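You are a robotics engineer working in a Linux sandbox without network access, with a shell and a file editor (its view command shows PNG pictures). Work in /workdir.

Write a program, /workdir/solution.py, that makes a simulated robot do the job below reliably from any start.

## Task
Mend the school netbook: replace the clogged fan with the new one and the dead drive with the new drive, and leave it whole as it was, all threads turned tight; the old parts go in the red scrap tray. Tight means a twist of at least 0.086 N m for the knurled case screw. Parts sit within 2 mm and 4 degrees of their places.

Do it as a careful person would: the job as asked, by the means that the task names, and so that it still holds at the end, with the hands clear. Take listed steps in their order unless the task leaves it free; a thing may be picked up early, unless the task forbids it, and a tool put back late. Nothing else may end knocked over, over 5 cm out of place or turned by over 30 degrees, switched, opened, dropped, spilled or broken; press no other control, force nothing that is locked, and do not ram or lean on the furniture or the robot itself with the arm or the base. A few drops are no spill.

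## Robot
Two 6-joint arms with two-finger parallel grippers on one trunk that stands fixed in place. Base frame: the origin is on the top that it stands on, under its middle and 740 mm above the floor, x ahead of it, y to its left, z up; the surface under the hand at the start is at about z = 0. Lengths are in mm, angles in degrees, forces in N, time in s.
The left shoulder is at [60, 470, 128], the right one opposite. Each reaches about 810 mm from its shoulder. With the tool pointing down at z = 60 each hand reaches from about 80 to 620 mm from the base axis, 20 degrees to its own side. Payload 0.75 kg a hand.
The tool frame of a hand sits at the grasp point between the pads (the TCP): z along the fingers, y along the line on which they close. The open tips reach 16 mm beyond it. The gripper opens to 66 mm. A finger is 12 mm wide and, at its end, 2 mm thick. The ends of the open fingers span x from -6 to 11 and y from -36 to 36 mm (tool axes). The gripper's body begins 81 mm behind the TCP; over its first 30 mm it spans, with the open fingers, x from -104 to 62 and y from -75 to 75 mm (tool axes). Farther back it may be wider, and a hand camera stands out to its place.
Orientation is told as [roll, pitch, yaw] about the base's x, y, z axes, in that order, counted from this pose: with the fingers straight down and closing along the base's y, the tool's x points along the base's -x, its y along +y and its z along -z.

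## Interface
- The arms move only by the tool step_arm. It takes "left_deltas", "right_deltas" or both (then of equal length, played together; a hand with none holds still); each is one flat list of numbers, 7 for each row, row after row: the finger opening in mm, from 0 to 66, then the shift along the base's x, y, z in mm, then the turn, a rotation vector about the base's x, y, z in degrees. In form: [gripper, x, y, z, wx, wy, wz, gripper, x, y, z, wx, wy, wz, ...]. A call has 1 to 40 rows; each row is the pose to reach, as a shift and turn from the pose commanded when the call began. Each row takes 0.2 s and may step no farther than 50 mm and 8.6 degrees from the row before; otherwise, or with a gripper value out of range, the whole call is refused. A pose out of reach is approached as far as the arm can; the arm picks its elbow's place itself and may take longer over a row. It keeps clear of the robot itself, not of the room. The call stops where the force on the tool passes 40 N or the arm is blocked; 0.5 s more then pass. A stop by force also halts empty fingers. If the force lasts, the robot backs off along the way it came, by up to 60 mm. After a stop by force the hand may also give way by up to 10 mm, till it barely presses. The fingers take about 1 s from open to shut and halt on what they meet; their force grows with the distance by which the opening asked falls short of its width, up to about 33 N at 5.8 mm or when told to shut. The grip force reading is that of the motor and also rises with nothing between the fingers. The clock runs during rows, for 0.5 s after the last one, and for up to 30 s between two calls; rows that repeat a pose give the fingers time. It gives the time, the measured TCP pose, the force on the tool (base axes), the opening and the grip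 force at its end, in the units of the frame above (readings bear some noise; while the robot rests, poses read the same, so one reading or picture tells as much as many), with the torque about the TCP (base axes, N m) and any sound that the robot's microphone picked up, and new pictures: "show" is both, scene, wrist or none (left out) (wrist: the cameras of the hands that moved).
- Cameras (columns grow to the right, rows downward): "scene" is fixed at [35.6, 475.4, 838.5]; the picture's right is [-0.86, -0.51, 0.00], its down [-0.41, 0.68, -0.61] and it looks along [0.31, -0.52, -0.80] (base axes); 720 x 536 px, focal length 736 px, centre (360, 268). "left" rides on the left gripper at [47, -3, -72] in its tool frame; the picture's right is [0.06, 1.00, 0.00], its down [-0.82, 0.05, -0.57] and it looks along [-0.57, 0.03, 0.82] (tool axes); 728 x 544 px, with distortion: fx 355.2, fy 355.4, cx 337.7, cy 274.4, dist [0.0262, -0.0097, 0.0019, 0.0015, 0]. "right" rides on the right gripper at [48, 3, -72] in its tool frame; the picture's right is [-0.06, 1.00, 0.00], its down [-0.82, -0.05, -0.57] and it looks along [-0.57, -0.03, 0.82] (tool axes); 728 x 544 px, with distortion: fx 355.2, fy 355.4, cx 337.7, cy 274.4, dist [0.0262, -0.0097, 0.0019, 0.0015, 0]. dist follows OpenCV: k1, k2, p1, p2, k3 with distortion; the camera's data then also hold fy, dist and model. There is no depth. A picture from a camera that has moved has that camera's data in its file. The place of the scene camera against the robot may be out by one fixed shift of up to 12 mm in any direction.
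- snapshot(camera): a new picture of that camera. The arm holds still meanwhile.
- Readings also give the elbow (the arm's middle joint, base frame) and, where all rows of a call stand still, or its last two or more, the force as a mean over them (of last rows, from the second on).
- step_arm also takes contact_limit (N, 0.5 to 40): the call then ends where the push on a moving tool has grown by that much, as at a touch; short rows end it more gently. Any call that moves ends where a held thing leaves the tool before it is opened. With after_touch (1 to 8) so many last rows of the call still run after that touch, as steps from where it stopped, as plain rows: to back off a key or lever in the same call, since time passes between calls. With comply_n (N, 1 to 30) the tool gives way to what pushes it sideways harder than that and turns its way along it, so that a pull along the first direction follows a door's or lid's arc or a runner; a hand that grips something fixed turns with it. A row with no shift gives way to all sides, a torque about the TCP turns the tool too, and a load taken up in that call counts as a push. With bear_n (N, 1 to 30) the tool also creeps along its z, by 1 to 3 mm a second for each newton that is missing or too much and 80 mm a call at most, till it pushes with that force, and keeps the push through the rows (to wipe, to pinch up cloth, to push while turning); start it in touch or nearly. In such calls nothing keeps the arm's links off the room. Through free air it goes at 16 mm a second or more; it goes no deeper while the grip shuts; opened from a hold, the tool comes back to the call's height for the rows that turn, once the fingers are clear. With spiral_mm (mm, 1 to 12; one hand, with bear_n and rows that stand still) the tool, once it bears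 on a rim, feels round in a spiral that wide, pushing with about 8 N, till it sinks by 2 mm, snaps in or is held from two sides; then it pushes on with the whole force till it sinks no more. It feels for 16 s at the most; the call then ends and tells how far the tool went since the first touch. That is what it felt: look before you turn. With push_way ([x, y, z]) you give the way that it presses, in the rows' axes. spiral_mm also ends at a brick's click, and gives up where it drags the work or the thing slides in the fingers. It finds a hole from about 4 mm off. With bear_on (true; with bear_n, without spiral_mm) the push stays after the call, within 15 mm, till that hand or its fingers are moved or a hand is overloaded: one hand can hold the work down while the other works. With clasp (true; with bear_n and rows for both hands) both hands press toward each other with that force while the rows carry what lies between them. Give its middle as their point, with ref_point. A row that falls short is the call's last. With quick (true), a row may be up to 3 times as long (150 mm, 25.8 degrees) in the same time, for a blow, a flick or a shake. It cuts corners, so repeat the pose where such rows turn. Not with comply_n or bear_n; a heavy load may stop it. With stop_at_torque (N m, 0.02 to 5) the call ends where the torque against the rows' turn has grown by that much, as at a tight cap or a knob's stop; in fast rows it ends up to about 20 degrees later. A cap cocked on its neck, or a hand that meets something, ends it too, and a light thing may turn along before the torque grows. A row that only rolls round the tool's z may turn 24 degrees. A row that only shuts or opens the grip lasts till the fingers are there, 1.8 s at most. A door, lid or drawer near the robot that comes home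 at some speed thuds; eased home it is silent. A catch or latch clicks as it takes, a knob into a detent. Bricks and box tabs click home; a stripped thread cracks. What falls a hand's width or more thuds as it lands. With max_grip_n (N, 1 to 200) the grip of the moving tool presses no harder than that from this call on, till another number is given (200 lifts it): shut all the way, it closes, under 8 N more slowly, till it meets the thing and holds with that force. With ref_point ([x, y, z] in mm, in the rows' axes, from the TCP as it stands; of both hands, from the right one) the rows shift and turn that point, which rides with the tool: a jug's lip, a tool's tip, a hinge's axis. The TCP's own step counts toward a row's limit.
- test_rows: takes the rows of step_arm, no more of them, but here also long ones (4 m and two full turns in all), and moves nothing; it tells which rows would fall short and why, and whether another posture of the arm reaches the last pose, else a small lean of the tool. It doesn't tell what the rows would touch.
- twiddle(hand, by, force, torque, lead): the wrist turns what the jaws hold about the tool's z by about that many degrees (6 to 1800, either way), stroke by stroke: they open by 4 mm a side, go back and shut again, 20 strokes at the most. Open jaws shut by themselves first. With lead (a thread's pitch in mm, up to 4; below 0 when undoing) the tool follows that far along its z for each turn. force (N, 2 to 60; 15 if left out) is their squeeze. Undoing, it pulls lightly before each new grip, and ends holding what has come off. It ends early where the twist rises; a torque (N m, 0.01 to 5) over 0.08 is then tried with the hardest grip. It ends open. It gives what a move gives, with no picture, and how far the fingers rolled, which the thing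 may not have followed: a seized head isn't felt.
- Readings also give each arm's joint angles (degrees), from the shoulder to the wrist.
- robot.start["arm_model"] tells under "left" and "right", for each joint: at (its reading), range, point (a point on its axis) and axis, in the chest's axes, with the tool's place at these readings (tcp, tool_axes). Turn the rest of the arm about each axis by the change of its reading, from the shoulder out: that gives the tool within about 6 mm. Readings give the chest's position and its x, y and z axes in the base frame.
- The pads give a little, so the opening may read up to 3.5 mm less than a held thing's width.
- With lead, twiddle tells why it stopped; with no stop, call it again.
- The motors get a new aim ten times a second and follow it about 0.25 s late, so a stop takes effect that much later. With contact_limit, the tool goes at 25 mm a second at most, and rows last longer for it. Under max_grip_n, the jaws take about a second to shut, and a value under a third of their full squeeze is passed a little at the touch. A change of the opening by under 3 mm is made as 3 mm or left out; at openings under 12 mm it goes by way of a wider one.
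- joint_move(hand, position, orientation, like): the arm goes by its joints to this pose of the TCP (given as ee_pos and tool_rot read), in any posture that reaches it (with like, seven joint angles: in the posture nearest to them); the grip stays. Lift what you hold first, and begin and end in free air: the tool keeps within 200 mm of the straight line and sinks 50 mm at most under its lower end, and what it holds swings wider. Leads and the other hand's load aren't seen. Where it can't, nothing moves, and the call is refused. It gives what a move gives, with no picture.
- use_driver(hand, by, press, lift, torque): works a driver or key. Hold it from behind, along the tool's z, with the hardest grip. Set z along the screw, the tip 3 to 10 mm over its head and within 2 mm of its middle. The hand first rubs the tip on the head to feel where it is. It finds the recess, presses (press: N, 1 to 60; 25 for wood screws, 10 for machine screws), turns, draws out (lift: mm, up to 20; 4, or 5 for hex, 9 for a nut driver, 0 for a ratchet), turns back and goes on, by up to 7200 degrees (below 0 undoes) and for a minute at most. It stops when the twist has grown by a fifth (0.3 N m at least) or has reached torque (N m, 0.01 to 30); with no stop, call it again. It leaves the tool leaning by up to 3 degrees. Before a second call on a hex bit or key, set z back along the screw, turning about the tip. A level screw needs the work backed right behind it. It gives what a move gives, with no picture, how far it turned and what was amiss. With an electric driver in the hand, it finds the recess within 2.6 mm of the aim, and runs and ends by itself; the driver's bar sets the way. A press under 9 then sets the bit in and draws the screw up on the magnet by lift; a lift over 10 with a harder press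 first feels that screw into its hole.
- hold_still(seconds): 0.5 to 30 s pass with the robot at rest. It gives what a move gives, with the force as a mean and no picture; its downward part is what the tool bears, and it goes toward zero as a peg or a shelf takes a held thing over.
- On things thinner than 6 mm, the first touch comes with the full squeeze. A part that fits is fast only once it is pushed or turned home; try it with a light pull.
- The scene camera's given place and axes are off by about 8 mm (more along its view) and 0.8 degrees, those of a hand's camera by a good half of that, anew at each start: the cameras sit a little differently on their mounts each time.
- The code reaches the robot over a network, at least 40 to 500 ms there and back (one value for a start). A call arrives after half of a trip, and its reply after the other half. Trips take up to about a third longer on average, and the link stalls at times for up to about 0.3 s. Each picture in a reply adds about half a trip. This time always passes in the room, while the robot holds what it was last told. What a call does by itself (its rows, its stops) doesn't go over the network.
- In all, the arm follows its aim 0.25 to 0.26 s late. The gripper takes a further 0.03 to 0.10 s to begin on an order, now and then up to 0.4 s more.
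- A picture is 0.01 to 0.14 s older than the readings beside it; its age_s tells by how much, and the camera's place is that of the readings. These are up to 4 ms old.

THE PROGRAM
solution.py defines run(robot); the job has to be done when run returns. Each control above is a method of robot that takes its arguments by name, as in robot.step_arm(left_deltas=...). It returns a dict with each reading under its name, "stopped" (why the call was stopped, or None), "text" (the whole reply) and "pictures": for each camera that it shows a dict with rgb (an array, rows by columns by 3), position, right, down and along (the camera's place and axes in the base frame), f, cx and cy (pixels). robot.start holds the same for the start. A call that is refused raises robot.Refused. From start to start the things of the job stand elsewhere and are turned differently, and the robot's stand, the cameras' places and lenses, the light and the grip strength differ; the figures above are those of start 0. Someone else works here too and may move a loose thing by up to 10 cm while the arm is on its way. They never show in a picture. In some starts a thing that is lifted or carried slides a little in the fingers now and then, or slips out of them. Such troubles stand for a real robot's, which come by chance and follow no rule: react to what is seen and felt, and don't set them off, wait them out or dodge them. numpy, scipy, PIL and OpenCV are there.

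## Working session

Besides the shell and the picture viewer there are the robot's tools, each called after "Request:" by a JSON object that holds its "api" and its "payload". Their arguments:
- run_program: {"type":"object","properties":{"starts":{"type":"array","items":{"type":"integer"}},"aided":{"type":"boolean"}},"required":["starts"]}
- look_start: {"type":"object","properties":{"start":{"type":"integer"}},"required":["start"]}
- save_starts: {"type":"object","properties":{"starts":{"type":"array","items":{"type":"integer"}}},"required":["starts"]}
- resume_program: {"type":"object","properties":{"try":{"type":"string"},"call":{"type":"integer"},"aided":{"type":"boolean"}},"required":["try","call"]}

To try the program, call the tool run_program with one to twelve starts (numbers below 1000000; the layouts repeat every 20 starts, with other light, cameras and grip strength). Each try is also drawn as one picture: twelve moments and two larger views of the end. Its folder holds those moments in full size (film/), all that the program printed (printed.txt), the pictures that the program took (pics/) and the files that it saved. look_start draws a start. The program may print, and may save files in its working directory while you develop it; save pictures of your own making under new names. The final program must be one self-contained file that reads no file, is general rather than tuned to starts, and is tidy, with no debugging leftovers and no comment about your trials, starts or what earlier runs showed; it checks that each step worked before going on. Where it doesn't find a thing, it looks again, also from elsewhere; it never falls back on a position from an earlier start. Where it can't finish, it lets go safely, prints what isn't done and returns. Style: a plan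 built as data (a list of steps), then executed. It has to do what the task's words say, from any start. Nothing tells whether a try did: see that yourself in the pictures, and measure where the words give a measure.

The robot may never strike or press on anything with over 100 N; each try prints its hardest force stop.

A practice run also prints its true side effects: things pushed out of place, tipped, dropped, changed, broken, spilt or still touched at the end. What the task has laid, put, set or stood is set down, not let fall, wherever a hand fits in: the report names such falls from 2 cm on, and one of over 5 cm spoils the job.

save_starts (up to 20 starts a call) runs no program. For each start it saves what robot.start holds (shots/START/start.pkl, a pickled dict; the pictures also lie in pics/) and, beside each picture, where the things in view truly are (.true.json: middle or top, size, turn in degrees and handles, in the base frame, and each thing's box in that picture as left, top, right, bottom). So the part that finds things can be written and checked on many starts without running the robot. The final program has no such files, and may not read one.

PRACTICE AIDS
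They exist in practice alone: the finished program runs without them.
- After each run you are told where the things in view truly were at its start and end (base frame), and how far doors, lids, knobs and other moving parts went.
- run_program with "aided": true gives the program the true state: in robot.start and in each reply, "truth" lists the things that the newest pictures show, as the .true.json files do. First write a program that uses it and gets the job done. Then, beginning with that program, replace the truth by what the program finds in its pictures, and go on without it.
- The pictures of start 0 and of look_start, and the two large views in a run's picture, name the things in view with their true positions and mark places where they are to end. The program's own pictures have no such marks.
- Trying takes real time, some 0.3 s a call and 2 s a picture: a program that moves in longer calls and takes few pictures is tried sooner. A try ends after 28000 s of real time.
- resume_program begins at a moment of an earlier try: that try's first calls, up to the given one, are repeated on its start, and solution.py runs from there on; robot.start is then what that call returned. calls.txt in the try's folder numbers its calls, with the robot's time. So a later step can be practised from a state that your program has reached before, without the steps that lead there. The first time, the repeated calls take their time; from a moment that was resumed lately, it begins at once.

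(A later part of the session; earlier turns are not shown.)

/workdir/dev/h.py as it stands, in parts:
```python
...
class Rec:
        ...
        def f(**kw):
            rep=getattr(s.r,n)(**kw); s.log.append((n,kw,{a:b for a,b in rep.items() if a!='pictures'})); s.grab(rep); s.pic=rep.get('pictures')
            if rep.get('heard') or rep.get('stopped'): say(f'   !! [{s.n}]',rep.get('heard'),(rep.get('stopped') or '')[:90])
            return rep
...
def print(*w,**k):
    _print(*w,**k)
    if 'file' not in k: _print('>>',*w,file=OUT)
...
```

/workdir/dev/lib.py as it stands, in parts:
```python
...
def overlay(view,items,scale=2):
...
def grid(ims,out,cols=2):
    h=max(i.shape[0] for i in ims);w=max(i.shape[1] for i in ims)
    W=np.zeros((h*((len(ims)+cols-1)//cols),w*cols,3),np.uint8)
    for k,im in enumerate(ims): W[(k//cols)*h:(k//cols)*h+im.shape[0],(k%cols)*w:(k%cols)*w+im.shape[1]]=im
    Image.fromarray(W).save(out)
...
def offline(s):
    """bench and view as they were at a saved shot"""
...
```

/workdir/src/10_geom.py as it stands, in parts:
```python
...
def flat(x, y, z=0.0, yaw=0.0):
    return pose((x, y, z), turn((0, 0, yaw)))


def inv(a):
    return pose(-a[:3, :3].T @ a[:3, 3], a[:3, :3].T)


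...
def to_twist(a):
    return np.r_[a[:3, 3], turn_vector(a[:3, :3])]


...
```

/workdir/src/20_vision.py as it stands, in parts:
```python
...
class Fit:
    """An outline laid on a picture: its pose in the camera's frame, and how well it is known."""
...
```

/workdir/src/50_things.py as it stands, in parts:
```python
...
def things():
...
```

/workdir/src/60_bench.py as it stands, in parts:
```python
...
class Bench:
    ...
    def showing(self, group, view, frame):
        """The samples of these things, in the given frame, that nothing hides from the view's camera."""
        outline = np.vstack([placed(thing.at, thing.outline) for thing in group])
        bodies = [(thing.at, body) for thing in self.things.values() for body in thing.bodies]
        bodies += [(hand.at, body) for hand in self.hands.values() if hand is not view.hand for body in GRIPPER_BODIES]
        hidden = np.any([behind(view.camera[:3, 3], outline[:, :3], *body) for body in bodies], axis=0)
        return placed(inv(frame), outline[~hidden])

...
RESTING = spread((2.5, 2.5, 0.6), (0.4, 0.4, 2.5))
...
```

```bash
cd /workdir && cat src/70_handling.py; cat dev/lib.py; cat dev/v1.py
```

```text
# ---------------------------------------------------------------- handling

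CLEAR = 72.0
REST = {"left": (-40, 290, 150), "right": (-40, -290, 150)}


def tool_pose(tips, yaw, lean=0.0, point=FINGERTIPS):
    """The pose with the fingertips here, turned by yaw, and leaning about the line on which they close."""
    return pose(tips, turn((0, 0, yaw)) @ DOWN @ turn((0, lean, 0))) @ pose(-np.array(point))


def comfortable(hand, goal):
    angles = hand.arm.posture(goal)
    return (angles is not None and angles[2] > 42 and abs(angles[5]) < 166
            and hand.arm.posture(shifted(goal, z=60)) is not None)


def grip_for(hand, part, *places):
    """The tool's pose in the part's frame, with the least lean that suits all of these places."""
    for yaw in (90, -90):
        for lean in range(0, 34, 3):
            grip = tool_pose((0, 0, part.grip_height), yaw * hand.side, np.sign(yaw) * lean)
            if all(comfortable(hand, place @ grip) for place in places):
                return grip
    raise Trouble(f"the {part.name} is out of the {hand.name} hand's reach")


def travel(hand, goal):
    """Up, across and down, with the fingertips and their load clear of all that lies on the bench."""
    low, level = (hand.load.place[:3, 3], CLEAR) if hand.load else ((0, 0, TIP), CLEAR + 15)

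    def raised(at):
        return shifted(at, z=max(0, level - moved(at, low)[2]))
    stations = [raised(hand.at), raised(goal)] if np.linalg.norm(hand.miss(goal)[:2]) > 8 else []
    if hand.move(*stations, goal, pace=15 if hand.load else 30, rest=2):
        raise Trouble(f"the {hand.name} hand met something on its way")


def retire(bench, hand):
    travel(hand, tool_pose(REST[hand.name], 0))


def viewpoints(hand, centre):
    """Poses from which the hand's camera looks down round a centre."""
    for yaw in (90 * hand.side, 0, -60 * hand.side):
        for lean in (0, 10, 20, 30):
            goal = tool_pose((*centre[:2], 130), yaw, lean if yaw * hand.side > 0 else -lean)
            if comfortable(hand, goal):
                yield goal
                break


def find(bench, hand, thing):
    """Searches for a thing that isn't where it should be: close by, in the scene picture, then all round."""
    last, thing.astray = thing.at[:3, 3], True
    if not hand.load:
        hand.fingers(OPEN)

    def found_round(centre):
        for goal in viewpoints(hand, centre):
            travel(hand, goal)
            if bench.recognise(bench.view(hand), thing, centre, 115):
                note("found", hand, thing)
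                return True
        return False
    if found_round(last):
        return
    retire(bench, hand)
    if bench.recognise(bench.scene(), thing, last, 220) and found_round(thing.at[:3, 3]):
        return
    if not any(found_round(last + (x, y, 0)) for x, y in ((-90, 0), (0, -90), (0, 90), (90, 0))):
        thing.put(flat(*last), None)
        raise Trouble(f"the {thing.name} isn't found")


def spot(bench, hand, part):
    if not bench.sight(bench.look(hand), part, FALLEN if part.astray else RESTING):
        part.astray = True
        raise Trouble(f"the {part.name} isn't where it was")


def take(bench, hand, part, site):
    """Grips a part in a way that also suits the site that it is meant for."""
    if part.astray:
        find(bench, hand, part)
    if "screw" in part.name:
        part.put(flat(*part.at[:3, 3]), part.holder)
    grip = grip_for(hand, part, part.at, bench.where(site))
    above = part.height + 4 - part.grip_height
    hand.fingers(part.opening)
    travel(hand, shifted(part.at @ grip, z=above + 30))
    spot(bench, hand, part)
    hand.move(shifted(part.at @ grip, z=above + 2), pace=6)
    spot(bench, hand, part)
    hand.settle(shifted(part.at @ grip, z=above), aside=1, height=2)
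    hand.move(part.at @ grip, pace=4)
    spot(bench, hand, part)
    hand.settle(part.at @ grip, height=0.9)
    hand.relax()
    miss = hand.miss(part.at @ grip)
    if np.abs(miss).max() > 2.5:
        raise Trouble(f"the fingers don't get round the {part.name}")
    hand.fingers(0)
    if abs(hand.width - part.width + 0.5) > 2.5:
        hand.fingers(part.opening)
        raise Trouble(f"the {part.name} isn't between the fingers")
    askew = to_twist(grip @ inv(hand.at) @ part.at)
    part.place = inv(grip) @ from_twist(askew * (0, 1, 1, 1, 0, 0))
    part.holder, hand.load, part.astray = hand, part, False
    note("gripped", hand, part, miss, askew)


def lift_out(bench, hand, part):
    """Draws the gripped part straight up, out of its site."""
    if "screw" in part.name:
        hand.move(part.at @ flat(0, 0, 0, 15) @ inv(part.place))
    begin = hand.at
    goal = shifted(begin, z=max(part.site.depth + 3, 9))
    free = hand.drag(goal, 1, part.site.pull)
    note("lifted", hand, part, free, hand.miss(goal))
    if not free:
        hand.move(begin, pace=3)
        let_go(bench, hand, part, part.site)
        raise Trouble(f"the {part.name} doesn't come out")
    inspect(bench, hand, part, GRIPPED)


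def inspect(bench, hand, part, cov=None):
    """Sees how the part lies in the fingers. With no spread given, it only looks whether the part has slid."""
    view, before = bench.look(hand), part.place
    fit = bench.fit(view, part, SLID)
    points = part.outline[:, :3]
    pixels = [view.project(moved(at, points)) for at in (inv(hand.mount) @ part.place, fit.at)]
    shift = np.linalg.norm(pixels[0] - pixels[1], axis=1)[view.clear(pixels[0])].mean()
    if shift < 3 and cov is not None:
        fit = bench.fit(view, part, cov)
    if fit.share > 0.55 and (shift > 1.3 or cov is not None):
        part.place = hand.mount @ fit.at
    note("in hand", hand, part, round(fit.share, 2), round(shift, 1), to_twist(inv(before) @ part.place))


def fetch(bench, hand, part, site):
    if hand.load is not part:
        take(bench, hand, part, site)
        lift_out(bench, hand, part)


def bring(bench, hand, part, site):
    """Carries the part to just over a site."""
    travel(hand, shifted(bench.where(site), z=site.depth + 14) @ inv(part.place))
    inspect(bench, hand, part)


def sink(hand, part, place, site):
    """Lowers the part straight on to a place. Tells by how much it stays above it."""
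    goal, origin, snug = place @ inv(part.place), part.place[:3, 3], site.depth > 0
    hand.move(shifted(goal, z=site.depth + 5), pace=5)
    hand.settle(shifted(goal, z=site.depth + 3), origin, *((0.5, 1.2, 0.7, 0.5) if snug else (2, 2, 1, 2)))
    hand.drag(shifted(goal, z=-1.5), -1, site.push, 2.5, origin)
    note("down", hand, part, hand.miss(goal, origin))
    return -hand.miss(goal, origin)[2]


def let_go(bench, hand, part, site):
    """Opens the fingers, rises, and sees where the part has come to lie."""
    hand.relax()
    part.put(part.at, bench.netbook if site.base == "netbook" else None)
    part.site, hand.load = site, None
    hand.fingers(part.opening)
    hand.move(shifted(hand.at, z=part.height + 14), pace=5)
    part.put(bench.where(site), part.holder)
    seen = bench.sight(bench.look(hand), part, LET_GO)
    off = to_twist(inv(bench.where(site)) @ part.at)
    note("let go", hand, part, seen, off)
    if not seen or np.hypot(*off[:2]) > site.play or off[2] > 2.5 or np.linalg.norm(off[3:5]) > 3:
        part.astray = True
        raise Trouble(f"the {part.name} doesn't lie as it should")


def transfer(bench, hand, part, site):
    """Takes a part to a site."""
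    fetch(bench, hand, part, site)
    bring(bench, hand, part, site)
    if sink(hand, part, bench.where(site), site) > (1.8 if site.depth else 3):
        hand.relax()
        raise Trouble(f"the {part.name} doesn't go down")
    let_go(bench, hand, part, site)


def start_screw(bench, hand, screw, site):
    """Stands a screw in its hole. A touch on the cover beside the hole tells how deep it goes in."""
    fetch(bench, hand, screw, site)
    bring(bench, hand, screw, site)
    beside = Site(site.base, shifted(site.place, 8, 0, site.depth), 0, 10, 3, 0)
    screw.put(shifted(screw.at, z=-sink(hand, screw, bench.where(beside), beside)), hand)
    hand.move(shifted(hand.at, z=6), pace=3)
    inspect(bench, hand, screw)
    if sink(hand, screw, bench.where(site), site) > 1.4:
        hand.relax()
        raise Trouble(f"the {screw.name} misses its hole")
    let_go(bench, hand, screw, site)


def hold_down(bench, hand):
    """Leans the shut fingers on the cover, so that the netbook stays down while the battery is pulled."""
    place = bench.netbook.at @ tool_pose((22, 85 * hand.side, 50), 90 * hand.side, 24)
    hand.fingers(0)
    travel(hand, shifted(place, y=20 * hand.side, z=45))
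    bench.look(hand)
    hand.move(shifted(place, z=8), pace=8)
    hand.settle(shifted(place, z=5), aside=1.5, height=2, lean=2, twist=3)
    hand.drag(shifted(place, z=-2), -1, 3)
    if hand.exert(np.array([0, 0, -18])) or np.abs(hand.miss(place)[:3]).max() > 6:
        raise Trouble("the netbook isn't held down")
    note("holding", hand, None, hand.miss(place))


def pull_battery(bench, hand, helper, battery, site):
    """Pulls the battery out of its catch while the helper holds the netbook down, and lays it aside."""
    if hand.load is not battery and np.linalg.norm((battery.at - bench.where(SITES["battery bay"]))[:2, 3]) < 8:
        try:
            hold_down(bench, helper)
            fetch(bench, hand, battery, site)
        finally:
            helper.relax()
            helper.move(shifted(helper.at, z=15), shifted(helper.at, y=60 * helper.side, z=50), pace=12)
            retire(bench, helper)
    transfer(bench, hand, battery, site)


def see_tray(bench, hand):
    tray = bench.things["tray"]
    if not bench.sight(bench.look(hand), tray, RESTING):
        find(bench, hand, tray)
        tray.put(flat(*tray.at[:2, 3], BOARD_TOP, wrap(heading(tray.at), 180)), None)
        raise Trouble("the tray has been moved")
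    note("tray", hand, tray)


def scrap(bench, hand, part, site):
    """Lays an old part in the tray, which is looked for on the way."""
    fetch(bench, hand, part, site)
    travel(hand, shifted(bench.where(site), z=40) @ inv(part.place))
    see_tray(bench, hand)
    transfer(bench, hand, part, site)
    retire(bench, hand)


# ---------------------------------------------------------------- the screws

SWING = 160.0
ON_AXIS = (0, 0, TIP)


def over_screw(hand, screw, wrist):
    """The upright pose on a screw's head with the wrist at this angle."""
    goal = tool_pose(moved(screw.at, (0, 0, screw.grip_height)), 0, 0, ON_AXIS)
    return goal @ flat(0, 0, 0, wrist - hand.arm.spin * hand.arm.posture(goal)[5])


def centre_on(bench, hand, screw, wrist, aside=0.9):
    """Brings the open fingers round a screw's head."""
    if abs(hand.wrist - wrist) > 6:
        hand.roll(wrist - hand.wrist)
    bench.look(hand)
    goal = over_screw(hand, screw, wrist)
    miss = hand.miss(goal, ON_AXIS)
    if np.hypot(*miss[:2]) > aside or abs(miss[2]) > 1.3 or np.hypot(*miss[3:5]) > 1:
        hand.settle(goal, ON_AXIS, height=1, lean=0.8, twist=5)
        hand.relax()
    note("on screw", hand, screw, miss)
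    if np.abs(hand.miss(goal, ON_AXIS)[:3]).max() > 2.5:
        raise Trouble(f"the fingers don't get round the {screw.name}")


def reach_screw(bench, hand, screw, wrist):
    hand.fingers(screw.opening)
    travel(hand, shifted(over_screw(hand, screw, wrist), z=40))
    for height in (14, 0):
        view = bench.look(hand)
        if bench.fit(view, screw, RESTING).share < 0.5:
            raise Trouble(f"the {screw.name} isn't seen")
        hand.move(shifted(over_screw(hand, screw, wrist), z=height), pace=6)


def set_rise(screw, rise):
    """Notes how far the screw stands out of its thread."""
    screw.place = shifted(screw.site.place, z=np.clip(rise, 0, THREAD) - THREAD)


def rise_of(screw):
    return screw.place[2, 3] - screw.site.place[2, 3] + THREAD


def undo(bench, hand, screw):
    """Turns a screw out of its thread, and a turn more."""
    rise, lead = rise_of(screw), 2 * SWING / 360 * PITCH
    reach_screw(bench, hand, screw, SWING)
    while rise < THREAD + 0.7:
        centre_on(bench, hand, screw, SWING)
        if hand.roll(-2 * SWING, -lead * (rise < THREAD - lead), regrip=screw.opening):
            hand.fingers(screw.opening)
            raise Trouble(f"the fingers came off the {screw.name}")
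        rise += lead
        set_rise(screw, rise)
    hand.move(shifted(hand.at, z=25), pace=6)


def drive_home(bench, hand, screw):
    """Turns a screw in until it resists."""
    lead = 2 * SWING / 360 * PITCH
    for _ in range(12):
        centre_on(bench, hand, screw, -SWING)
        stopped = hand.roll(2 * SWING, min(lead, rise_of(screw)), regrip=screw.opening, stop_at_torque=0.1)
        set_rise(screw, rise_of(screw) - ((hand.wrist + SWING) / 360 * PITCH if stopped else lead))
        if stopped:
            hand.fingers(screw.opening)
            if "torque" in stopped and rise_of(screw) < 1:
                return
    raise Trouble(f"the {screw.name} doesn't run home")


def twist(bench, hand, screw, by, torque):
    """A slow, short turn with a fresh grip. Tells whether it met this torque."""
    centre_on(bench, hand, screw, -SWING + 20, 0.7)
    hand.fingers(0)
    gripped = abs(hand.width - screw.width + 0.5) < 2.5
    before = hand.wrist
    stopped = hand.roll(by, pace=2, stop_at_torque=torque)
    note("twisted", hand, screw, torque, round(hand.wrist - before, 1), bool(stopped))
    hand.fingers(screw.opening)
    return gripped and "torque" in (stopped or "")


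def tighten(bench, hand, screw):
    """Drives a screw home and turns on till the pads slip on its head; then proves the torque."""
    set_rise(screw, rise_of(screw))
    reach_screw(bench, hand, screw, -SWING)
    drive_home(bench, hand, screw)
    set_rise(screw, 0)
    for _ in range(3):
        twist(bench, hand, screw, 24, 0.22)
    if not twist(bench, hand, screw, 12, 0.12):
        raise Trouble(f"the {screw.name} isn't tight")
    hand.move(shifted(hand.at, z=25), pace=6)
import glob, json, pickle, sys, os
from PIL import Image
def _load(names):
    for f in sorted(glob.glob('/workdir/src/*.py')):
        if any(os.path.basename(f).startswith(n) for n in names): exec(compile(open(f).read(),f,'exec'),globals())
_load(os.environ.get('PARTS','10,20,30').split(','))
def loadpic(path):
    d=json.load(open(path[:-4]+'.json')); d['rgb']=np.array(Image.open(path).convert('RGB')); return d
def overlay(view,items,scale=2):
    im=cv2.resize(view.rgb,None,fx=scale,fy=scale,interpolation=cv2.INTER_CUBIC).copy()
    for outline,at,good in items:
        loc=moved(at,outline[:,:3]); px=(view.project(loc)+0.5)*scale-0.5
        g=np.zeros(len(outline),bool)
        if good is not None: g[good]=True
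        for p,ok,z in zip(px,g,loc[:,2]):
            if z>10: cv2.circle(im,(int(round(p[0]*16)),int(round(p[1]*16))),20,(0,255,0) if ok else (255,0,255),-1,cv2.LINE_AA,4)
    return im
def grid(ims,out,cols=2):
    h=max(i.shape[0] for i in ims);w=max(i.shape[1] for i in ims)
    W=np.zeros((h*((len(ims)+cols-1)//cols),w*cols,3),np.uint8)
    for k,im in enumerate(ims): W[(k//cols)*h:(k//cols)*h+im.shape[0],(k%cols)*w:(k%cols)*w+im.shape[1]]=im
    Image.fromarray(W).save(out)
def darkmask(view):
    g=cv2.GaussianBlur(view.rgb.max(-1),(0,0),1.5); m=(g<62).astype(np.uint8)
    m=cv2.morphologyEx(m,cv2.MORPH_OPEN,np.ones((5,5),np.uint8))
    n,lab=cv2.connectedComponents(m); keep=set(lab[-2,:])|set(lab[280:,1])|set(lab[280:,-2]); keep.discard(0)
    return cv2.dilate(np.isin(lab,list(keep)).astype(np.uint8),np.ones((7,7),np.uint8))
def ortho(view,cam,x0,x1,y0,y1,z,res=0.25,step=10):
    xs=np.arange(x1,x0,-res); ys=np.arange(y1,y0,-res)
    sm=view.smooth; view.smooth=view.rgb.astype(np.float32)
    im,ok=view.plan(cam,xs,ys,z); view.smooth=sm
    return np.clip(im,0,255).astype(np.uint8),ok
def ticks(im,x0,x1,y0,y1,res,step=10):
    im=np.ascontiguousarray(im)
    for x in np.arange(np.ceil(x0/step)*step,x1,step):
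        r=int(round((x1-x)/res)); cv2.putText(im,f'{x:.0f}',(8,r+4),0,0.38,(255,255,0),1)
        for y in np.arange(np.ceil(y0/step)*step,y1,step):
            c=int(round((y1-y)/res)); cv2.drawMarker(im,(c,r),(255,0,255),cv2.MARKER_CROSS,5)
    for y in np.arange(np.ceil(y0/step)*step,y1,step):
        c=int(round((y1-y)/res)); cv2.putText(im,f'{y:.0f}',(c-12,12),0,0.38,(255,255,0),1)
    return im
np.set_printoptions(precision=2,suppress=True,linewidth=170)
def shot(s):
    p=dict(s['pic'])
    if p['rgb'].ndim<3: p['rgb']=cv2.imdecode(p['rgb'],1)
    return p
def offline(s):
    """bench and view as they were at a saved shot"""
    b=Bench.__new__(Bench); b.things=things(); b.netbook=b.things['netbook']
    class H: pass
    b.hands={}
    for k,at in s['hands'].items(): h=H(); h.at=at; h.name=k; h.load=None; b.hands[k]=h
    b.netbook.place=s['things']['netbook']
    for k,t in b.things.items():
        if k in s['things'] and k!='netbook': t.put(s['things'][k],{**b.things,**b.hands}.get(s['holders'][k]))
    v=View(shot(s)); v.hidden=finger_mask(v,inv(s['mount']),s['width']); v.hand=b.hands[s['h']]; v.camera=s['cam']
    return b,v
from lib import *
run=sys.argv[1]; S=pickle.load(open(f'runs/{run}/shots.pkl','rb'))
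if len(sys.argv)==2:
    for i,s in enumerate(S): print(i,s['h'][0],s['tag'],s['tool'][:3,3].round(),round(heading(s['tool']@pose(matrix=DOWN))),end=' | ')
else:
    ims=[]
    for i in map(int,sys.argv[2:]):
        im=np.ascontiguousarray(shot(S[i])['rgb'][::-1,::-1,:3]); cv2.putText(im,f"{i} {S[i]['tag']}",(5,15),0,.5,(255,255,0)); ims.append(im)
    grid(ims,'v/a.png',2)
```

```bash
cd /workdir && cut -c1-190 runs/023_start0/notes.txt | grep -v "on screw" | sed 's/  */ /g'; echo; ls runs/023_start0
```

```text
== 0 find the work call 0 t=0.0
== 1 take the battery out call 11 t=14.8
 drag -6.1/1 -4.2/2 -4.0/4
[20] holding L0.0 [-0.1 0.7 -1.3 -1.4 3.0 2.5]
[35] gripped R53.5 battery [62.5 0.3 32.0 0.0 0.0 0.2] T[62,1,47]y0t0 [-0.5 -0.4 -0.2 -0.1 0.2 -0.1] [ 0.1 0.9 -0.2 0.2 0.1 -0.2]
 !! [47] pop 
 drag 20.9/2 20.9/3 20.8/5 20.6/7 20.5/9 20.4/10 20.1/9 19.6/8 19.4/12 19.1/13 18.7/17 -1.6/8
[47] lifted R53.5 battery [62.7 -1.3 54.6 0.3 -0.8 0.4] T[62,-1,70]y0t1 True [-0.0 1.8 -1.6 -0.3 0.8 -0.2]
[48] in hand R53.5 battery [62.9 -0.9 54.5 0.8 -0.8 0.1] T[62,-1,70]y0t1 0.96 2.1 [-0.0 0.7 0.0 0.5 0.0 -0.2]
[53] in hand R53.5 battery [-227.7 -178.7 7.8 -0.6 0.2 20.2] T[-228,-180,23]y20t1 0.98 0.3 [ 0.0 0.0 0.0 0.0 -0.0 -0.0]
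 drag -1.4/2 -1.4/4
[58] down R53.5 battery [-227.4 -174.6 -0.1 0.4 -0.1 20.2] T[-227,-176,15]y20t0 [-0.6 -1.6 0.1 -0.4 0.1 -0.2]
[62] let go R65.5 battery [-227.3 -175.9 -0.0 -0.1 0.3 20.2] T[-227,-176,15]y20t0 True [ 0.7 0.1 -0.0 -0.0 0.3 0.2]
== 2 undo the right screw call 62 t=90.3
== 3 clear the right hand call 135 t=222.9
== 4 undo the left screw call 136 t=227.7
== 5 stand the left screw in a holder call 205 t=361.0
[219] gripped L16.2 left screw [-68.5 103.2 46.8 0.1 0.2 0.5] T[-69,104,56]y15t0 [ 0.2 0.2 0.0 -0.0 -0.3 -0.0] [ 0.1 0.3 0.0 0.1 -0.2 -0.0]
 drag 6.4/0 3.6/1 1.2/1 -0.9/-0
[224] lifted L16.2 left screw [-67.4 102.8 56.9 -0.1 0.3 15.5] T[-68,103,66]y30t0 True [-0.5 0.4 -0.9 0.2 -0.0 -0.0]
[225] in hand L16.2 left screw [-67.7 102.6 56.7 -0.0 0.3 15.5] T[-68,103,66]y30t0 0.8 1.3 [-0.0 -0.3 -0.2 0.1 -0.0 -0.0]
[227] in hand L16.2 left screw [-90.5 247.7 36.7 -0.0 0.2 -0.5] T[-91,248,46]y14t0 0.77 0.7 [ 0.0 0.0 0.0 -0.0 0.0 -0.0]
 drag -7.0/-4 -4.6/-4 -3.2/-2 -1.3/-1 -1.3/3 -1.1/6
[238] down L16.2 left screw [-89.7 245.5 14.4 -0.1 0.2 0.1] T[-90,246,24]y15t0 [-0.2 -0.4 0.4 0.1 -0.2 -0.1]
[242] let go L30.1 left screw [-90.0 245.7 15.4 0.4 -0.1 -0.0] T[-90,246,24]y15t0 True [-0.1 0.6 0.6 0.4 -0.1 -0.0]
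== 6 stand the right screw in a holder call 242 t=412.9
[254] gripped L16.3 right screw [ -67.6 -102.9 47.0 -0.0 -0.5 -0.6] T[-69,-103,56]y18t0 [-1.0 1.4 -1.1 0.3 0.6 0.4] [-0.0 1.8 -1.0 0.4 0.5 0.4]
 drag 3.6/-4 1.3/3 -1.4/6
[258] lifted L16.3 right screw [ -67.6 -102.4 58.9 -0.3 -0.6 14.1] T[-69,-102,68]y32t0 True [ 0.6 -0.2 -1.4 0.1 0.1 -0.0]
[259] in hand L16.3 right screw [ -67.6 -102.8 58.9 -0.3 -0.6 14.1] T[-69,-102,68]y32t0 1.0 1.0 [-0.1 -0.2 -0.1 -0.0 -0.0 0.0]
[261] in hand L16.3 right screw [-90.6 190.4 39.5 -0.0 -0.4 -0.2] T[-91,190,49]y18t0 0.83 0.3 [ 0.0 0.0 0.0 0.0 -0.0 -0.0]
 drag -8.5/-2 -5.7/-3 -3.3/-2 -1.8/-1 -1.4/1 -1.3/4
[268] down L16.2 right screw [-89.7 189.6 14.6 -0.0 0.1 0.2] T[-90,190,24]y18t0 [-0.2 0.5 0.2 0.0 -0.1 -0.2]
[272] let go L30.1 right screw [-90.0 189.6 14.9 -0.0 -0.0 -0.0] T[-90,189,24]y18t0 True [-0.1 -0.5 0.1 -0.0 -0.0 -0.0]
== 7 clear the left hand call 272 t=453.6
== 8 lay the cover aside call 273 t=458.6
[290] gripped R15.1 cover [-23.9 0.6 46.6 -0.3 -0.1 -0.1] T[-25,0,54]y0t0 [ 0.0 0.1 -0.9 -0.5 0.3 0.1] [ 0.1 0.1 -0.9 -0.5 0.3 0.1]
 drag 4.7/-4 2.2/-4 -0.6/-3
[293] lifted R15.1 cover [-22.8 0.4 56.1 -0.3 -0.5 -0.0] T[-23,0,64]y0t0 True [-1.1 0.2 -0.6 -0.0 0.4 -0.0]
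[294] in hand R15.1 cover [-23.0 4.3 60.5 0.8 -0.2 -0.1] T[-23,0,64]y0t0 0.81 15.1 [-0.1 3.8 4.2 1.0 0.3 -0.1]
 no fix #49
[296] in hand R15.1 cover [ -68.7 -269.7 22.7 -0.7 0.1 0.2] T[-69,-269,30]y0t1 0.97 16.7 [ 0.1 -4.8 -4.0 -0.6 -0.0 0.1]
 drag -4.0/1 -1.2/-0 -0.8/2 -0.8/4
[301] down R15.1 cover [ -67.9 -265.1 11.3 0.1 0.0 0.1] T[-68,-264,19]y0t0 [-0.1 0.1 0.7 -0.1 -0.0 -0.1]
 no fix #50
[305] let go R36.1 cover [ -68.3 -264.8 11.4 -0.0 0.1 0.2] T[-68,-264,19]y0t0 True [-0.3 0.2 -0.6 -0.0 0.1 0.2]
== 9 scrap the clogged fan call 305 t=500.9
[321] gripped L48.8 clogged fan [-24.8 50.3 35.9 0.0 0.1 0.9] T[-26,50,41]y0t0 [-0.3 -0.7 -0.1 -0.6 -0.0 -0.7] [-0.4 -0.2 -0.3 -0.4 -0.0 -0.8]
 drag 6.0/1 2.6/1 -1.8/-1
[324] lifted L48.8 clogged fan [-24.4 49.6 46.7 0.0 -0.0 0.9] T[-25,50,52]y0t0 True [-0.3 0.7 -1.8 -0.0 0.1 0.1]
[325] in hand L48.8 clogged fan [-24.6 49.6 46.6 0.1 0.1 0.8] T[-25,50,52]y0t0 0.98 0.8 [-0.1 -0.0 0.4 0.0 0.1 -0.1]
[343] found L48.8 tray [ 41.9 244.3 23.0 1.7 -0.2 -0.2] T[45,260,23]y0t0
>> scrap the clogged fan: the tray has been moved
[349] found L48.8 tray [ 45.3 260.2 11.2 -0.1 0.2 -180.0] T[45,260,23]y0t0
>> scrap the clogged fan: the tray has been moved
[367] found L48.8 tray [ 42.0 244.2 23.2 1.8 -0.2 -0.0] T[45,260,23]y0t0
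>> scrap the clogged fan: the tray has been moved
[373] found L48.8 tray [ 46.3 260.7 12.5 -1.9 -1.3 0.1] T[45,260,23]y0t0
>> scrap the clogged fan: the tray has been moved
[391] found L48.8 tray [ 42.2 245.4 22.7 1.4 -0.2 0.0] T[45,260,23]y0t0
>> scrap the clogged fan: the tray has been moved
[397] found L48.8 tray [ 46.3 260.6 12.6 2.0 -2.7 -179.9] T[45,260,23]y0t0
>> scrap the clogged fan: the tray has been moved
>> Not done: scrap the clogged fan; fit the new fan; clear the right hand; scrap the dead drive; fit the new drive; put the cover on; clear the right hand; start the right screw; start the l

calls.txt
cp
film
film.png
log.pkl
notes.txt
pics
printed.txt
shots.pkl
solution.py
```

```bash
cd /workdir && for s in 1 2 3 4 5; do echo "#### $s"; cut -c1-170 runs/023_start$s/notes.txt | grep -v "on screw" | grep -v "tray" | grep -v drag | sed 's/  */ /g' | grep -E "in hand|>>|!!|no fix|jump|MOVED|found|let go" | awk '{print}' | cut -c1-150; done
```

```text
#### 1
 !! [37] pop 
[41] in hand R53.8 battery [62.4 2.0 52.8 1.2 -0.1 0.1] T[62,2,68]y0t1 0.95 2.7 [-0.1 0.8 -0.2 0.8 -0.0 0.4]
[46] in hand R53.8 battery [-228.4 -173.9 10.5 -0.3 0.1 19.8] T[-229,-174,26]y20t0 0.99 0.4 [0.0 0.0 0.0 0.0 0.0 0.0]
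[55] let go R65.7 battery [-228.2 -172.6 -0.1 -0.1 0.1 20.1] T[-228,-172,15]y20t0 True [-0.4 -0.5 -0.1 -0.1 0.1 0.1]
 jump #23 1.7
[154] in hand L16.2 left screw [-68.7 103.2 56.0 0.1 -0.2 15.5] T[-70,104,65]y38t0 0.74 0.9 [ 0.0 -0.2 -0.1 0.1 0.0 -0.0]
[156] in hand L16.2 left screw [-92.2 245.9 37.3 0.1 -0.0 0.2] T[-92,246,47]y23t0 0.77 0.7 [ 0.0 0.0 0.0 0.0 -0.0 -0.0]
[170] let go L30.1 left screw [-89.4 245.1 15.3 0.2 -0.1 -0.0] T[-90,245,24]y21t0 True [ 0.5 -0.0 0.5 0.2 -0.1 -0.0]
[192] in hand L16.4 right screw [ -67.1 -102.1 57.4 -0.8 -0.5 14.0] T[-69,-101,67]y39t1 1.0 0.3 [-0.0 -0.1 -0.0 -0.0 0.0 0.0]
[194] in hand L16.4 right screw [-89.9 191.7 38.9 0.1 0.2 0.9] T[-90,192,49]y26t1 0.77 0.6 [0.0 0.0 0.0 0.0 0.0 0.0]
[210] let go L30.4 right screw [-89.9 189.7 15.2 -0.1 -0.0 -0.0] T[-90,190,24]y25t0 True [-0.0 -0.4 0.4 -0.1 -0.0 -0.0]
[228] in hand R15.1 cover [-23.3 5.2 59.1 0.6 0.1 0.1] T[-24,1,63]y0t0 0.76 15.8 [-0.2 4.3 3.7 0.6 0.3 -0.1]
 no fix #49
[230] in hand R15.1 cover [ -68.4 -270.9 22.2 -0.4 0.2 0.2] T[-68,-270,30]y0t0 0.94 14.3 [ 0.1 -4.3 -3.4 -0.5 -0.0 0.0]
 no fix #50
[238] let go R36.1 cover [ -67.7 -264.3 11.4 -0.0 0.1 -0.1] T[-68,-264,19]y0t0 True [ 0.3 0.7 -0.6 -0.0 0.1 -0.1]
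[256] in hand L48.9 clogged fan [-23.4 48.2 46.5 -0.4 0.2 0.2] T[-24,49,52]y0t0 0.98 0.9 [-0.0 -0.1 0.6 0.1 0.0 0.1]
 no fix #55
 !! [309] None stopped in row 12 (left hand): the held thing left the tool; the commanded pose is now the
>> scrap the clogged fan: the clogged fan slipped out of the left hand
>> scrap the clogged fan: the clogged fan isn't found
>> scrap the clogged fan: the clogged fan isn't found
>> scrap the clogged fan: the clogged fan isn't found
>> Not done: scrap the clogged fan; fit the new fan; clear the right hand; scrap the dead drive; fit the new drive; put the cover on; clear the right 
#### 2
 !! [43] pop 
[45] in hand R53.5 battery [62.1 0.4 56.1 0.2 0.0 -0.0] T[62,1,71]y0t0 0.93 0.7 [ 0.0 0.3 0.1 0.0 -0.0 0.0]
[50] in hand R53.5 battery [-227.9 -127.6 11.5 -0.4 0.1 19.6] T[-228,-127,27]y20t0 1.0 0.0 [0.0 0.0 0.0 0.0 0.0 0.0]
[57] let go R65.5 battery [-228.1 -126.7 -0.6 -0.1 -0.0 20.1] T[-228,-126,15]y20t0 True [ 0.1 0.6 -0.6 -0.1 -0.0 0.1]
[169] in hand L16.6 left screw [-67.8 102.8 55.9 0.1 -0.1 15.5] T[-69,104,65]y42t0 0.72 0.2 [ 0.0 0.1 -0.1 0.0 -0.0 0.0]
[171] in hand L16.6 left screw [-89.5 245.3 36.7 -0.4 0.2 -0.3] T[-90,246,46]y27t1 0.75 0.6 [0.0 0.0 0.0 0.0 0.0 0.0]
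[182] let go L30.4 left screw [-90.7 245.0 15.2 0.1 -0.0 -0.0] T[-91,246,24]y27t0 True [-0.8 -0.1 0.4 0.1 -0.0 -0.0]
[206] in hand L16.4 right screw [ -68.3 -103.3 56.7 -2.2 -0.3 14.9] T[-70,-102,67]y34t0 0.97 3.3 [-0.0 -1.4 -0.9 -2.1 -0.0 0.0]
[208] in hand L16.4 right screw [-93.1 192.8 34.8 0.3 0.0 -0.4] T[-93,193,46]y19t2 0.94 0.6 [0.0 0.0 0.0 0.0 0.0 0.0]
[228] let go L30.2 right screw [-90.0 189.9 14.8 0.7 0.1 0.0] T[-90,189,24]y16t0 True [-0.1 -0.2 0.0 0.7 0.1 0.0]
[246] in hand R15.1 cover [-23.7 6.5 58.8 0.7 0.5 -0.2] T[-24,2,63]y0t1 0.8 16.7 [-0.1 4.4 2.9 0.4 0.0 -0.1]
 no fix #49
[248] in hand R15.1 cover [ -66.9 -271.0 19.1 -0.9 -0.2 -0.4] T[-66,-271,26]y0t1 0.98 15.1 [ 0.1 -4.3 -2.7 -0.2 -0.4 0.0]
 no fix #50
[258] let go R36.1 cover [ -69.0 -267.4 11.7 0.0 0.1 -0.3] T[-69,-267,19]y0t0 True [-1.0 -2.4 -0.3 0.0 0.1 -0.3]
[276] in hand L48.7 clogged fan [-24.1 50.6 44.6 -0.1 -0.2 0.1] T[-25,51,50]y0t0 1.0 1.6 [-0.1 0.3 0.2 0.0 0.1 -0.1]
>> Not done: scrap the clogged fan; fit the new fan; clear the right hand; scrap the dead drive; fit the new drive; put the cover on; clear the right 
#### 3
 !! [44] pop 
[48] in hand R53.7 battery [63.2 0.0 56.8 -0.3 -0.3 -0.0] T[63,0,72]y0t0 0.95 1.9 [-0.1 0.4 -0.2 -0.1 0.0 -0.2]
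[53] in hand R53.7 battery [-228.4 -123.9 8.2 -0.5 0.0 20.1] T[-229,-123,24]y20t0 1.0 10.7 [-0.0 -0.1 -5.2 -0.4 0.0 0.1]
[62] let go R65.6 battery [-227.7 -122.4 -0.4 -0.2 0.2 20.2] T[-228,-122,15]y20t0 True [ 0.2 -0.2 -0.4 -0.2 0.2 0.2]
[176] in hand L16.5 left screw [-66.7 100.8 57.8 -0.6 -0.2 15.1] T[-67,101,67]y41t1 0.79 0.8 [-0.0 0.2 -0.0 0.0 -0.0 -0.0]
[178] in hand L16.5 left screw [-87.7 245.4 36.2 -0.2 -0.1 0.0] T[-88,246,46]y26t0 0.82 0.6 [ 0.0 0.0 0.0 -0.0 -0.0 0.0]
[192] let go L30.5 left screw [-90.3 245.2 15.4 0.2 -0.0 0.0] T[-90,246,24]y26t0 True [-0.4 0.1 0.6 0.2 -0.0 0.0]
[210] in hand L16.2 right screw [ -67.1 -105.6 58.5 -1.4 -0.3 14.6] T[-68,-105,68]y35t1 0.97 1.5 [-0.1 0.3 -0.0 -0.0 -0.0 -0.0]
 no fix #43
[212] in hand L16.2 right screw [-89.8 191.7 34.4 0.2 -0.2 0.4] T[-90,191,45]y20t0 0.97 0.5 [ 0.0 0.0 0.0 0.0 -0.0 0.0]
[229] let go L30.2 right screw [-89.6 189.9 14.5 -0.1 -0.2 -0.0] T[-90,190,24]y19t0 True [ 0.3 -0.2 -0.3 -0.1 -0.2 -0.0]
[253] in hand R15.1 cover [-24.2 1.1 58.1 0.7 0.4 -0.2] T[-24,1,65]y0t0 0.88 3.2 [-0.3 0.4 1.3 0.7 0.6 -0.0]
 no fix #49
[255] in hand R15.1 cover [ -70.6 -267.0 25.4 -0.2 0.1 -0.0] T[-71,-267,32]y0t1 0.88 0.5 [ 0.0 0.0 0.0 -0.0 0.0 0.0]
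 no fix #50
[262] let go R36.2 cover [ -68.0 -264.8 11.2 -0.1 -0.0 0.2] T[-68,-265,19]y0t0 True [-0.0 0.2 -0.8 -0.1 -0.0 0.2]
[279] in hand L48.9 clogged fan [-24.7 47.9 47.2 -0.6 0.2 0.0] T[-25,48,52]y0t1 1.0 0.6 [-0.0 -0.2 0.3 -0.0 -0.0 0.1]
 no fix #69
 no fix #71
 no fix #73
 no fix #81
 no fix #86
>> Not done: scrap the clogged fan; fit the new fan; clear the right hand; scrap the dead drive; fit the new drive; put the cover on; clear the right 
#### 4
 !! [41] pop stopped in row 2 (right hand): the held thing left the tool; the commanded pose is now the
>> take the battery out: the battery slipped out of the right hand
[56] found R65.9 battery [62.3 0.1 43.1 -0.4 0.3 -0.2] T[62,1,59]y0t0
[80] in hand R53.5 battery [65.0 -2.3 66.9 -1.9 0.1 -0.6] T[65,-1,82]y-1t2 0.92 3.3 [-0.1 -0.5 0.3 -1.6 0.0 -0.2]
[85] in hand R53.5 battery [-228.6 -124.8 13.7 0.0 -0.2 20.1] T[-229,-126,28]y20t0 1.0 0.2 [ 0.0 0.0 0.0 0.0 -0.0 0.0]
[94] let go R65.5 battery [-226.9 -123.5 0.3 -0.1 0.2 19.4] T[-227,-124,15]y19t0 True [ 0.9 -0.5 0.3 -0.0 0.2 -0.6]
[197] in hand L16.2 left screw [-68.3 103.2 56.3 0.0 -0.1 15.3] T[-69,104,66]y36t0 0.87 0.3 [-0.0 0.0 -0.1 0.0 -0.0 -0.0]
[199] in hand L16.2 left screw [-88.4 244.4 36.3 -0.1 0.1 -0.1] T[-89,245,46]y20t0 0.87 0.7 [0.0 0.0 0.0 0.0 0.0 0.0]
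[210] let go L30.2 left screw [-90.5 245.1 15.4 0.3 0.1 0.0] T[-91,246,24]y20t0 True [-0.6 -0.0 0.6 0.3 0.1 0.0]
[230] let go L30.2 right screw [ -68.0 -102.6 46.9 -0.8 -0.9 0.0] T[-69,-102,56]y32t0 True [ 0.3 -0.4 0.1 -0.8 -0.9 -0.0]
>> stand the right screw in a holder: the right screw doesn't come out
[253] in hand L16.6 right screw [ -68.7 -103.5 58.7 -1.2 0.3 14.8] T[-69,-103,68]y46t1 0.88 1.6 [ 0.0 -0.2 -0.1 0.0 -0.0 -0.0]
 no fix #52
[255] in hand L16.6 right screw [-90.0 192.0 36.3 0.1 -0.1 -0.3] T[-90,192,46]y30t0 1.0 0.8 [ 0.0 0.0 0.0 -0.0 0.0 0.0]
[276] let go L30.4 right screw [-89.8 189.6 15.2 0.5 0.0 0.0] T[-90,189,24]y31t0 True [ 0.1 -0.5 0.4 0.5 0.0 0.0]
[294] in hand R15.1 cover [-23.9 2.5 56.6 0.4 0.2 -0.4] T[-24,3,64]y0t0 0.88 0.9 [ 0.1 0.2 0.6 0.3 -0.2 -0.0]
 no fix #58
[296] in hand R15.1 cover [ -67.6 -267.5 26.6 -0.4 0.1 -0.0] T[-68,-267,33]y0t0 0.78 0.6 [0.0 0.0 0.0 0.0 0.0 0.0]
 no fix #59
[304] let go R36.1 cover [ -67.2 -265.8 11.5 -0.1 0.1 -0.1] T[-67,-265,19]y0t0 True [ 0.8 -0.8 -0.5 -0.1 0.1 -0.1]
[321] in hand L48.7 clogged fan [-24.7 51.2 45.3 0.0 -0.1 0.1] T[-25,52,50]y0t0 1.0 1.0 [-0.0 -0.3 0.1 0.1 0.0 -0.1]
>> Not done: scrap the clogged fan; fit the new fan; clear the right hand; scrap the dead drive; fit the new drive; put the cover on; clear the right 
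#### 5
 !! [39] pop 
[41] in hand R53.6 battery [63.3 -0.7 58.6 0.1 -0.5 -0.1] T[63,-1,74]y0t0 0.93 1.6 [-0.0 0.5 -0.0 0.1 0.0 -0.2]
[46] in hand R53.6 battery [-229.5 -126.5 13.3 -0.3 0.1 19.8] T[-229,-127,29]y20t0 0.98 0.1 [ 0.0 0.0 0.0 0.0 -0.0 0.0]
[53] let go R65.6 battery [-227.8 -126.6 -0.4 -0.1 0.0 20.0] T[-228,-127,15]y20t0 True [-0.3 -1.2 -0.4 -0.1 0.0 -0.0]
[177] in hand L16.0 left screw [-69.1 103.1 56.7 0.1 0.8 16.0] T[-69,104,66]y38t1 0.74 1.1 [ 0.0 -0.3 -0.1 0.1 0.0 0.0]
[179] in hand L16.0 left screw [-87.9 245.9 35.2 0.2 0.1 0.1] T[-88,246,44]y22t0 0.77 0.7 [ 0.0 0.0 0.0 0.0 -0.0 -0.0]
[197] let go L30.4 left screw [-89.4 245.5 15.3 0.1 -0.1 0.0] T[-89,246,24]y21t0 True [ 0.5 0.4 0.5 0.1 -0.1 0.0]
[223] in hand L16.4 right screw [ -66.4 -104.4 62.3 -0.4 -0.7 14.8] T[-67,-104,71]y38t1 0.72 1.3 [ 0.0 0.2 -0.0 -0.0 0.0 -0.0]
[225] in hand L16.4 right screw [-90.2 190.0 36.7 0.2 -0.2 -0.1] T[-91,190,46]y23t0 0.76 0.7 [ 0.0 0.0 0.0 -0.0 -0.0 -0.0]
[240] let go L30.4 right screw [-89.8 189.9 15.7 1.2 -0.0 0.0] T[-90,189,24]y22t0 True [ 0.1 -0.2 0.9 1.2 -0.0 0.0]
[261] in hand R15.2 cover [-24.4 0.8 57.4 0.8 0.7 0.0] T[-24,1,63]y0t0 0.94 4.3 [-0.3 0.0 2.0 1.1 0.3 -0.0]
 no fix #49
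[263] in hand R15.2 cover [ -66.6 -267.0 23.2 -1.0 -0.5 0.1] T[-67,-267,31]y0t1 0.93 3.8 [ 0.2 -0.3 -1.9 -0.8 -0.4 -0.0]
 no fix #50
[273] let go R36.0 cover [ -67.8 -265.4 11.5 -0.0 0.1 -0.1] T[-68,-265,19]y0t0 True [ 0.2 -0.4 -0.5 -0.0 0.1 -0.1]
[295] in hand L48.8 clogged fan [-24.7 51.8 45.2 0.4 -0.1 -0.0] T[-25,52,50]y0t0 1.0 1.4 [-0.0 0.2 0.3 0.1 0.0 -0.0]
 no fix #77
>> Not done: scrap the clogged fan; fit the new fan; clear the right hand; scrap the dead drive; fit the new drive; put the cover on; clear the right 
```

```bash
cd /workdir && python3 dev/v1.py 023_start0 | tr '|' '\n' | sed -n 48,62p
```

```text
 47 r 281 [-24.  -4.  66.] -90 
 48 r 294 [-23.  -3.  77.] -90 
 49 r 296 [ -69. -272.   44.] -90 
 50 r 305 [ -68. -267.   60.] -90 
 51 l 308 [-28.  52.  85.] 90 
 52 l 310 [-29.  57.  58.] 90 
 53 l 314 [-26.  54.  49.] 90 
 54 l 325 [-25.  53.  63.] 91 
 55 l 327 [ 46. 307.  72.] 90 
 56 l 329 [ 45. 264. 145.] 90 
 57 l 331 [ 49. 258. 146.] 0 
 58 l 333 [ 48. 256. 145.] -61 
 59 l 337 [-47. 264. 145.] 90 
 60 l 339 [-41. 258. 146.] 0 
 61 l 341 [-42. 255. 145.] -60 
```

```bash
cd /workdir && cat > dev/t1.py <<'E'
import os; os.environ['PARTS']='10,20,30,40,50,60'
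from lib import *
S=pickle.load(open('runs/023_start0/shots.pkl','rb'))
ims=[]
for i in (2,55,56,57):
    b,v=offline(S[i]); t=b.things['tray']
    t.place=flat(45,260,12)
    o=b.showing([t],v,t.at); f=Fit(v,o,inv(v.camera)@t.at,RESTING)
    print(i,f.share,len(f.agreeing),f.shown,to_twist(v.camera@f.at))
    ims.append(overlay(v,[(o,inv(v.camera)@t.at,f.agreeing)],1)[::-1,::-1])
grid(ims,'v/a.png')
E
python3 dev/t1.py
```

```text
2 0.8461538461538461 55 65 [ 44.81 259.79  12.03   0.    -0.08  -0.09]
55 1.0 22 22 [ 45.11 260.03  11.95  -0.01  -0.     0.03]
56 1.0 24 24 [ 45.28 260.    11.96   0.01   0.    -0.05]
57 0.9736842105263158 37 38 [ 45.1  260.06  11.91  -0.     0.     0.02]
```

View /workdir/v/a.png

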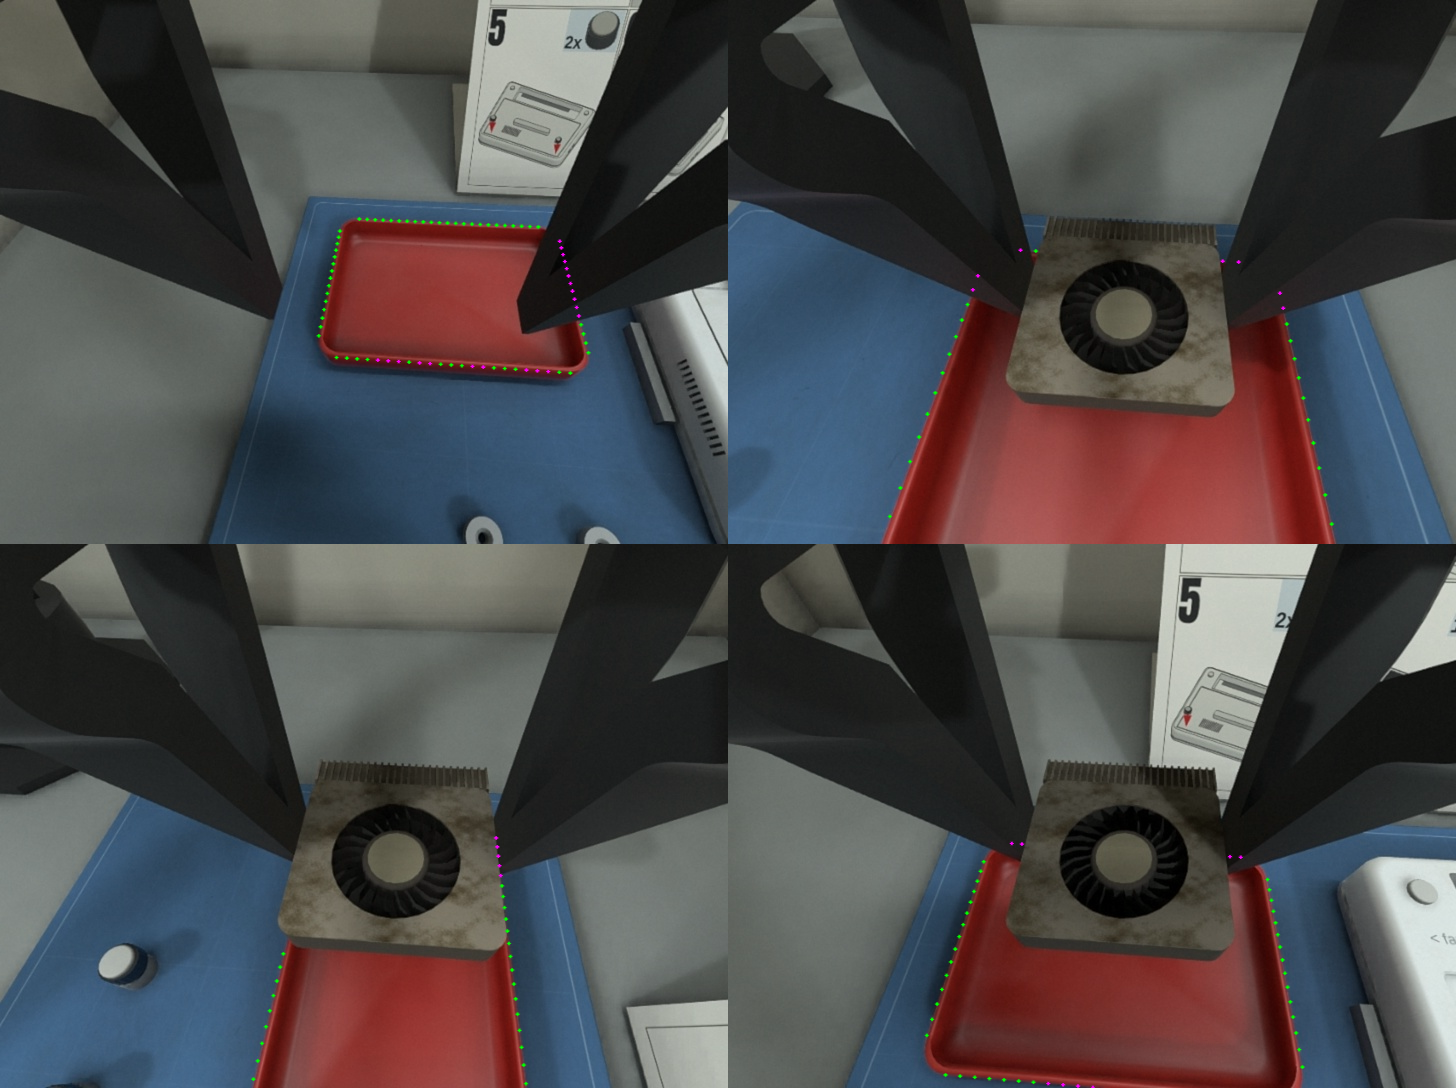

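```bash
cd /workdir && python3 dev/v1.py 023_start1 | tr '|' '\n' | sed -n 68,84p | tr '\n' '|'; python3 - <<'E'
import pickle
L=pickle.load(open('/workdir/runs/023_start1/log.pkl','rb'))
last=None
for i,(n,k,r) in enumerate(L):
    for t in r.get('truth',[]):
        if t['name']=='clogged fan' and i>300:
            s=(t['centre'],t['yaw'],t['tilt'])
            if s!=last: print(i,r['t'],s)
            last=s
print(L[256][2]['t'],L[309][2]['t'])
E
```

```text
 67 l 284 [ 39. 247. 146.] 90 | 68 l 286 [ 44. 242. 144.] 0 | 69 l 288 [ 44. 304.  74.] 90 | 70 l 290 [ 44. 262. 144.] 90 | 71 l 292 [ 50. 260. 146.] 0 | 72 l 294 [ 48. 256. 145.] -60 | 73 l 298 [ 45. 262. 144.] 90 | 74 l 300 [ 50. 258. 146.] 0 | 75 l 302 [ 48. 253. 146.] -60 | 76 l 304 [-44. 264. 145.] 90 | 77 l 306 [-43. 260. 144.] 0 | 78 l 308 [-44. 256. 145.] -60 | 79 l 312 [ -8. 221. 145.] 90 | 80 l 314 [ -3. 218. 144.] 0 | 81 l 316 [ -4. 214. 145.] -60 | 82 l 320 [-99. 222. 143.] 90 | 83 l 322 [-94. 217. 145.] 0 |301 545.5 ([341.0, 261.0, 128.0], 120.0, 2)
303 552.8 ([250.0, 267.0, 127.0], -90.0, 2)
305 557.7 ([250.0, 265.0, 126.0], -180.0, 1)
307 561.8 ([250.0, 264.0, 127.0], 120.0, 1)
309 566.4 ([241.0, 230.0, 17.0], -13.0, 180)Traceback (most recent call last):
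  File "<stdin>", line 10, in <module>
KeyError: 't'
```

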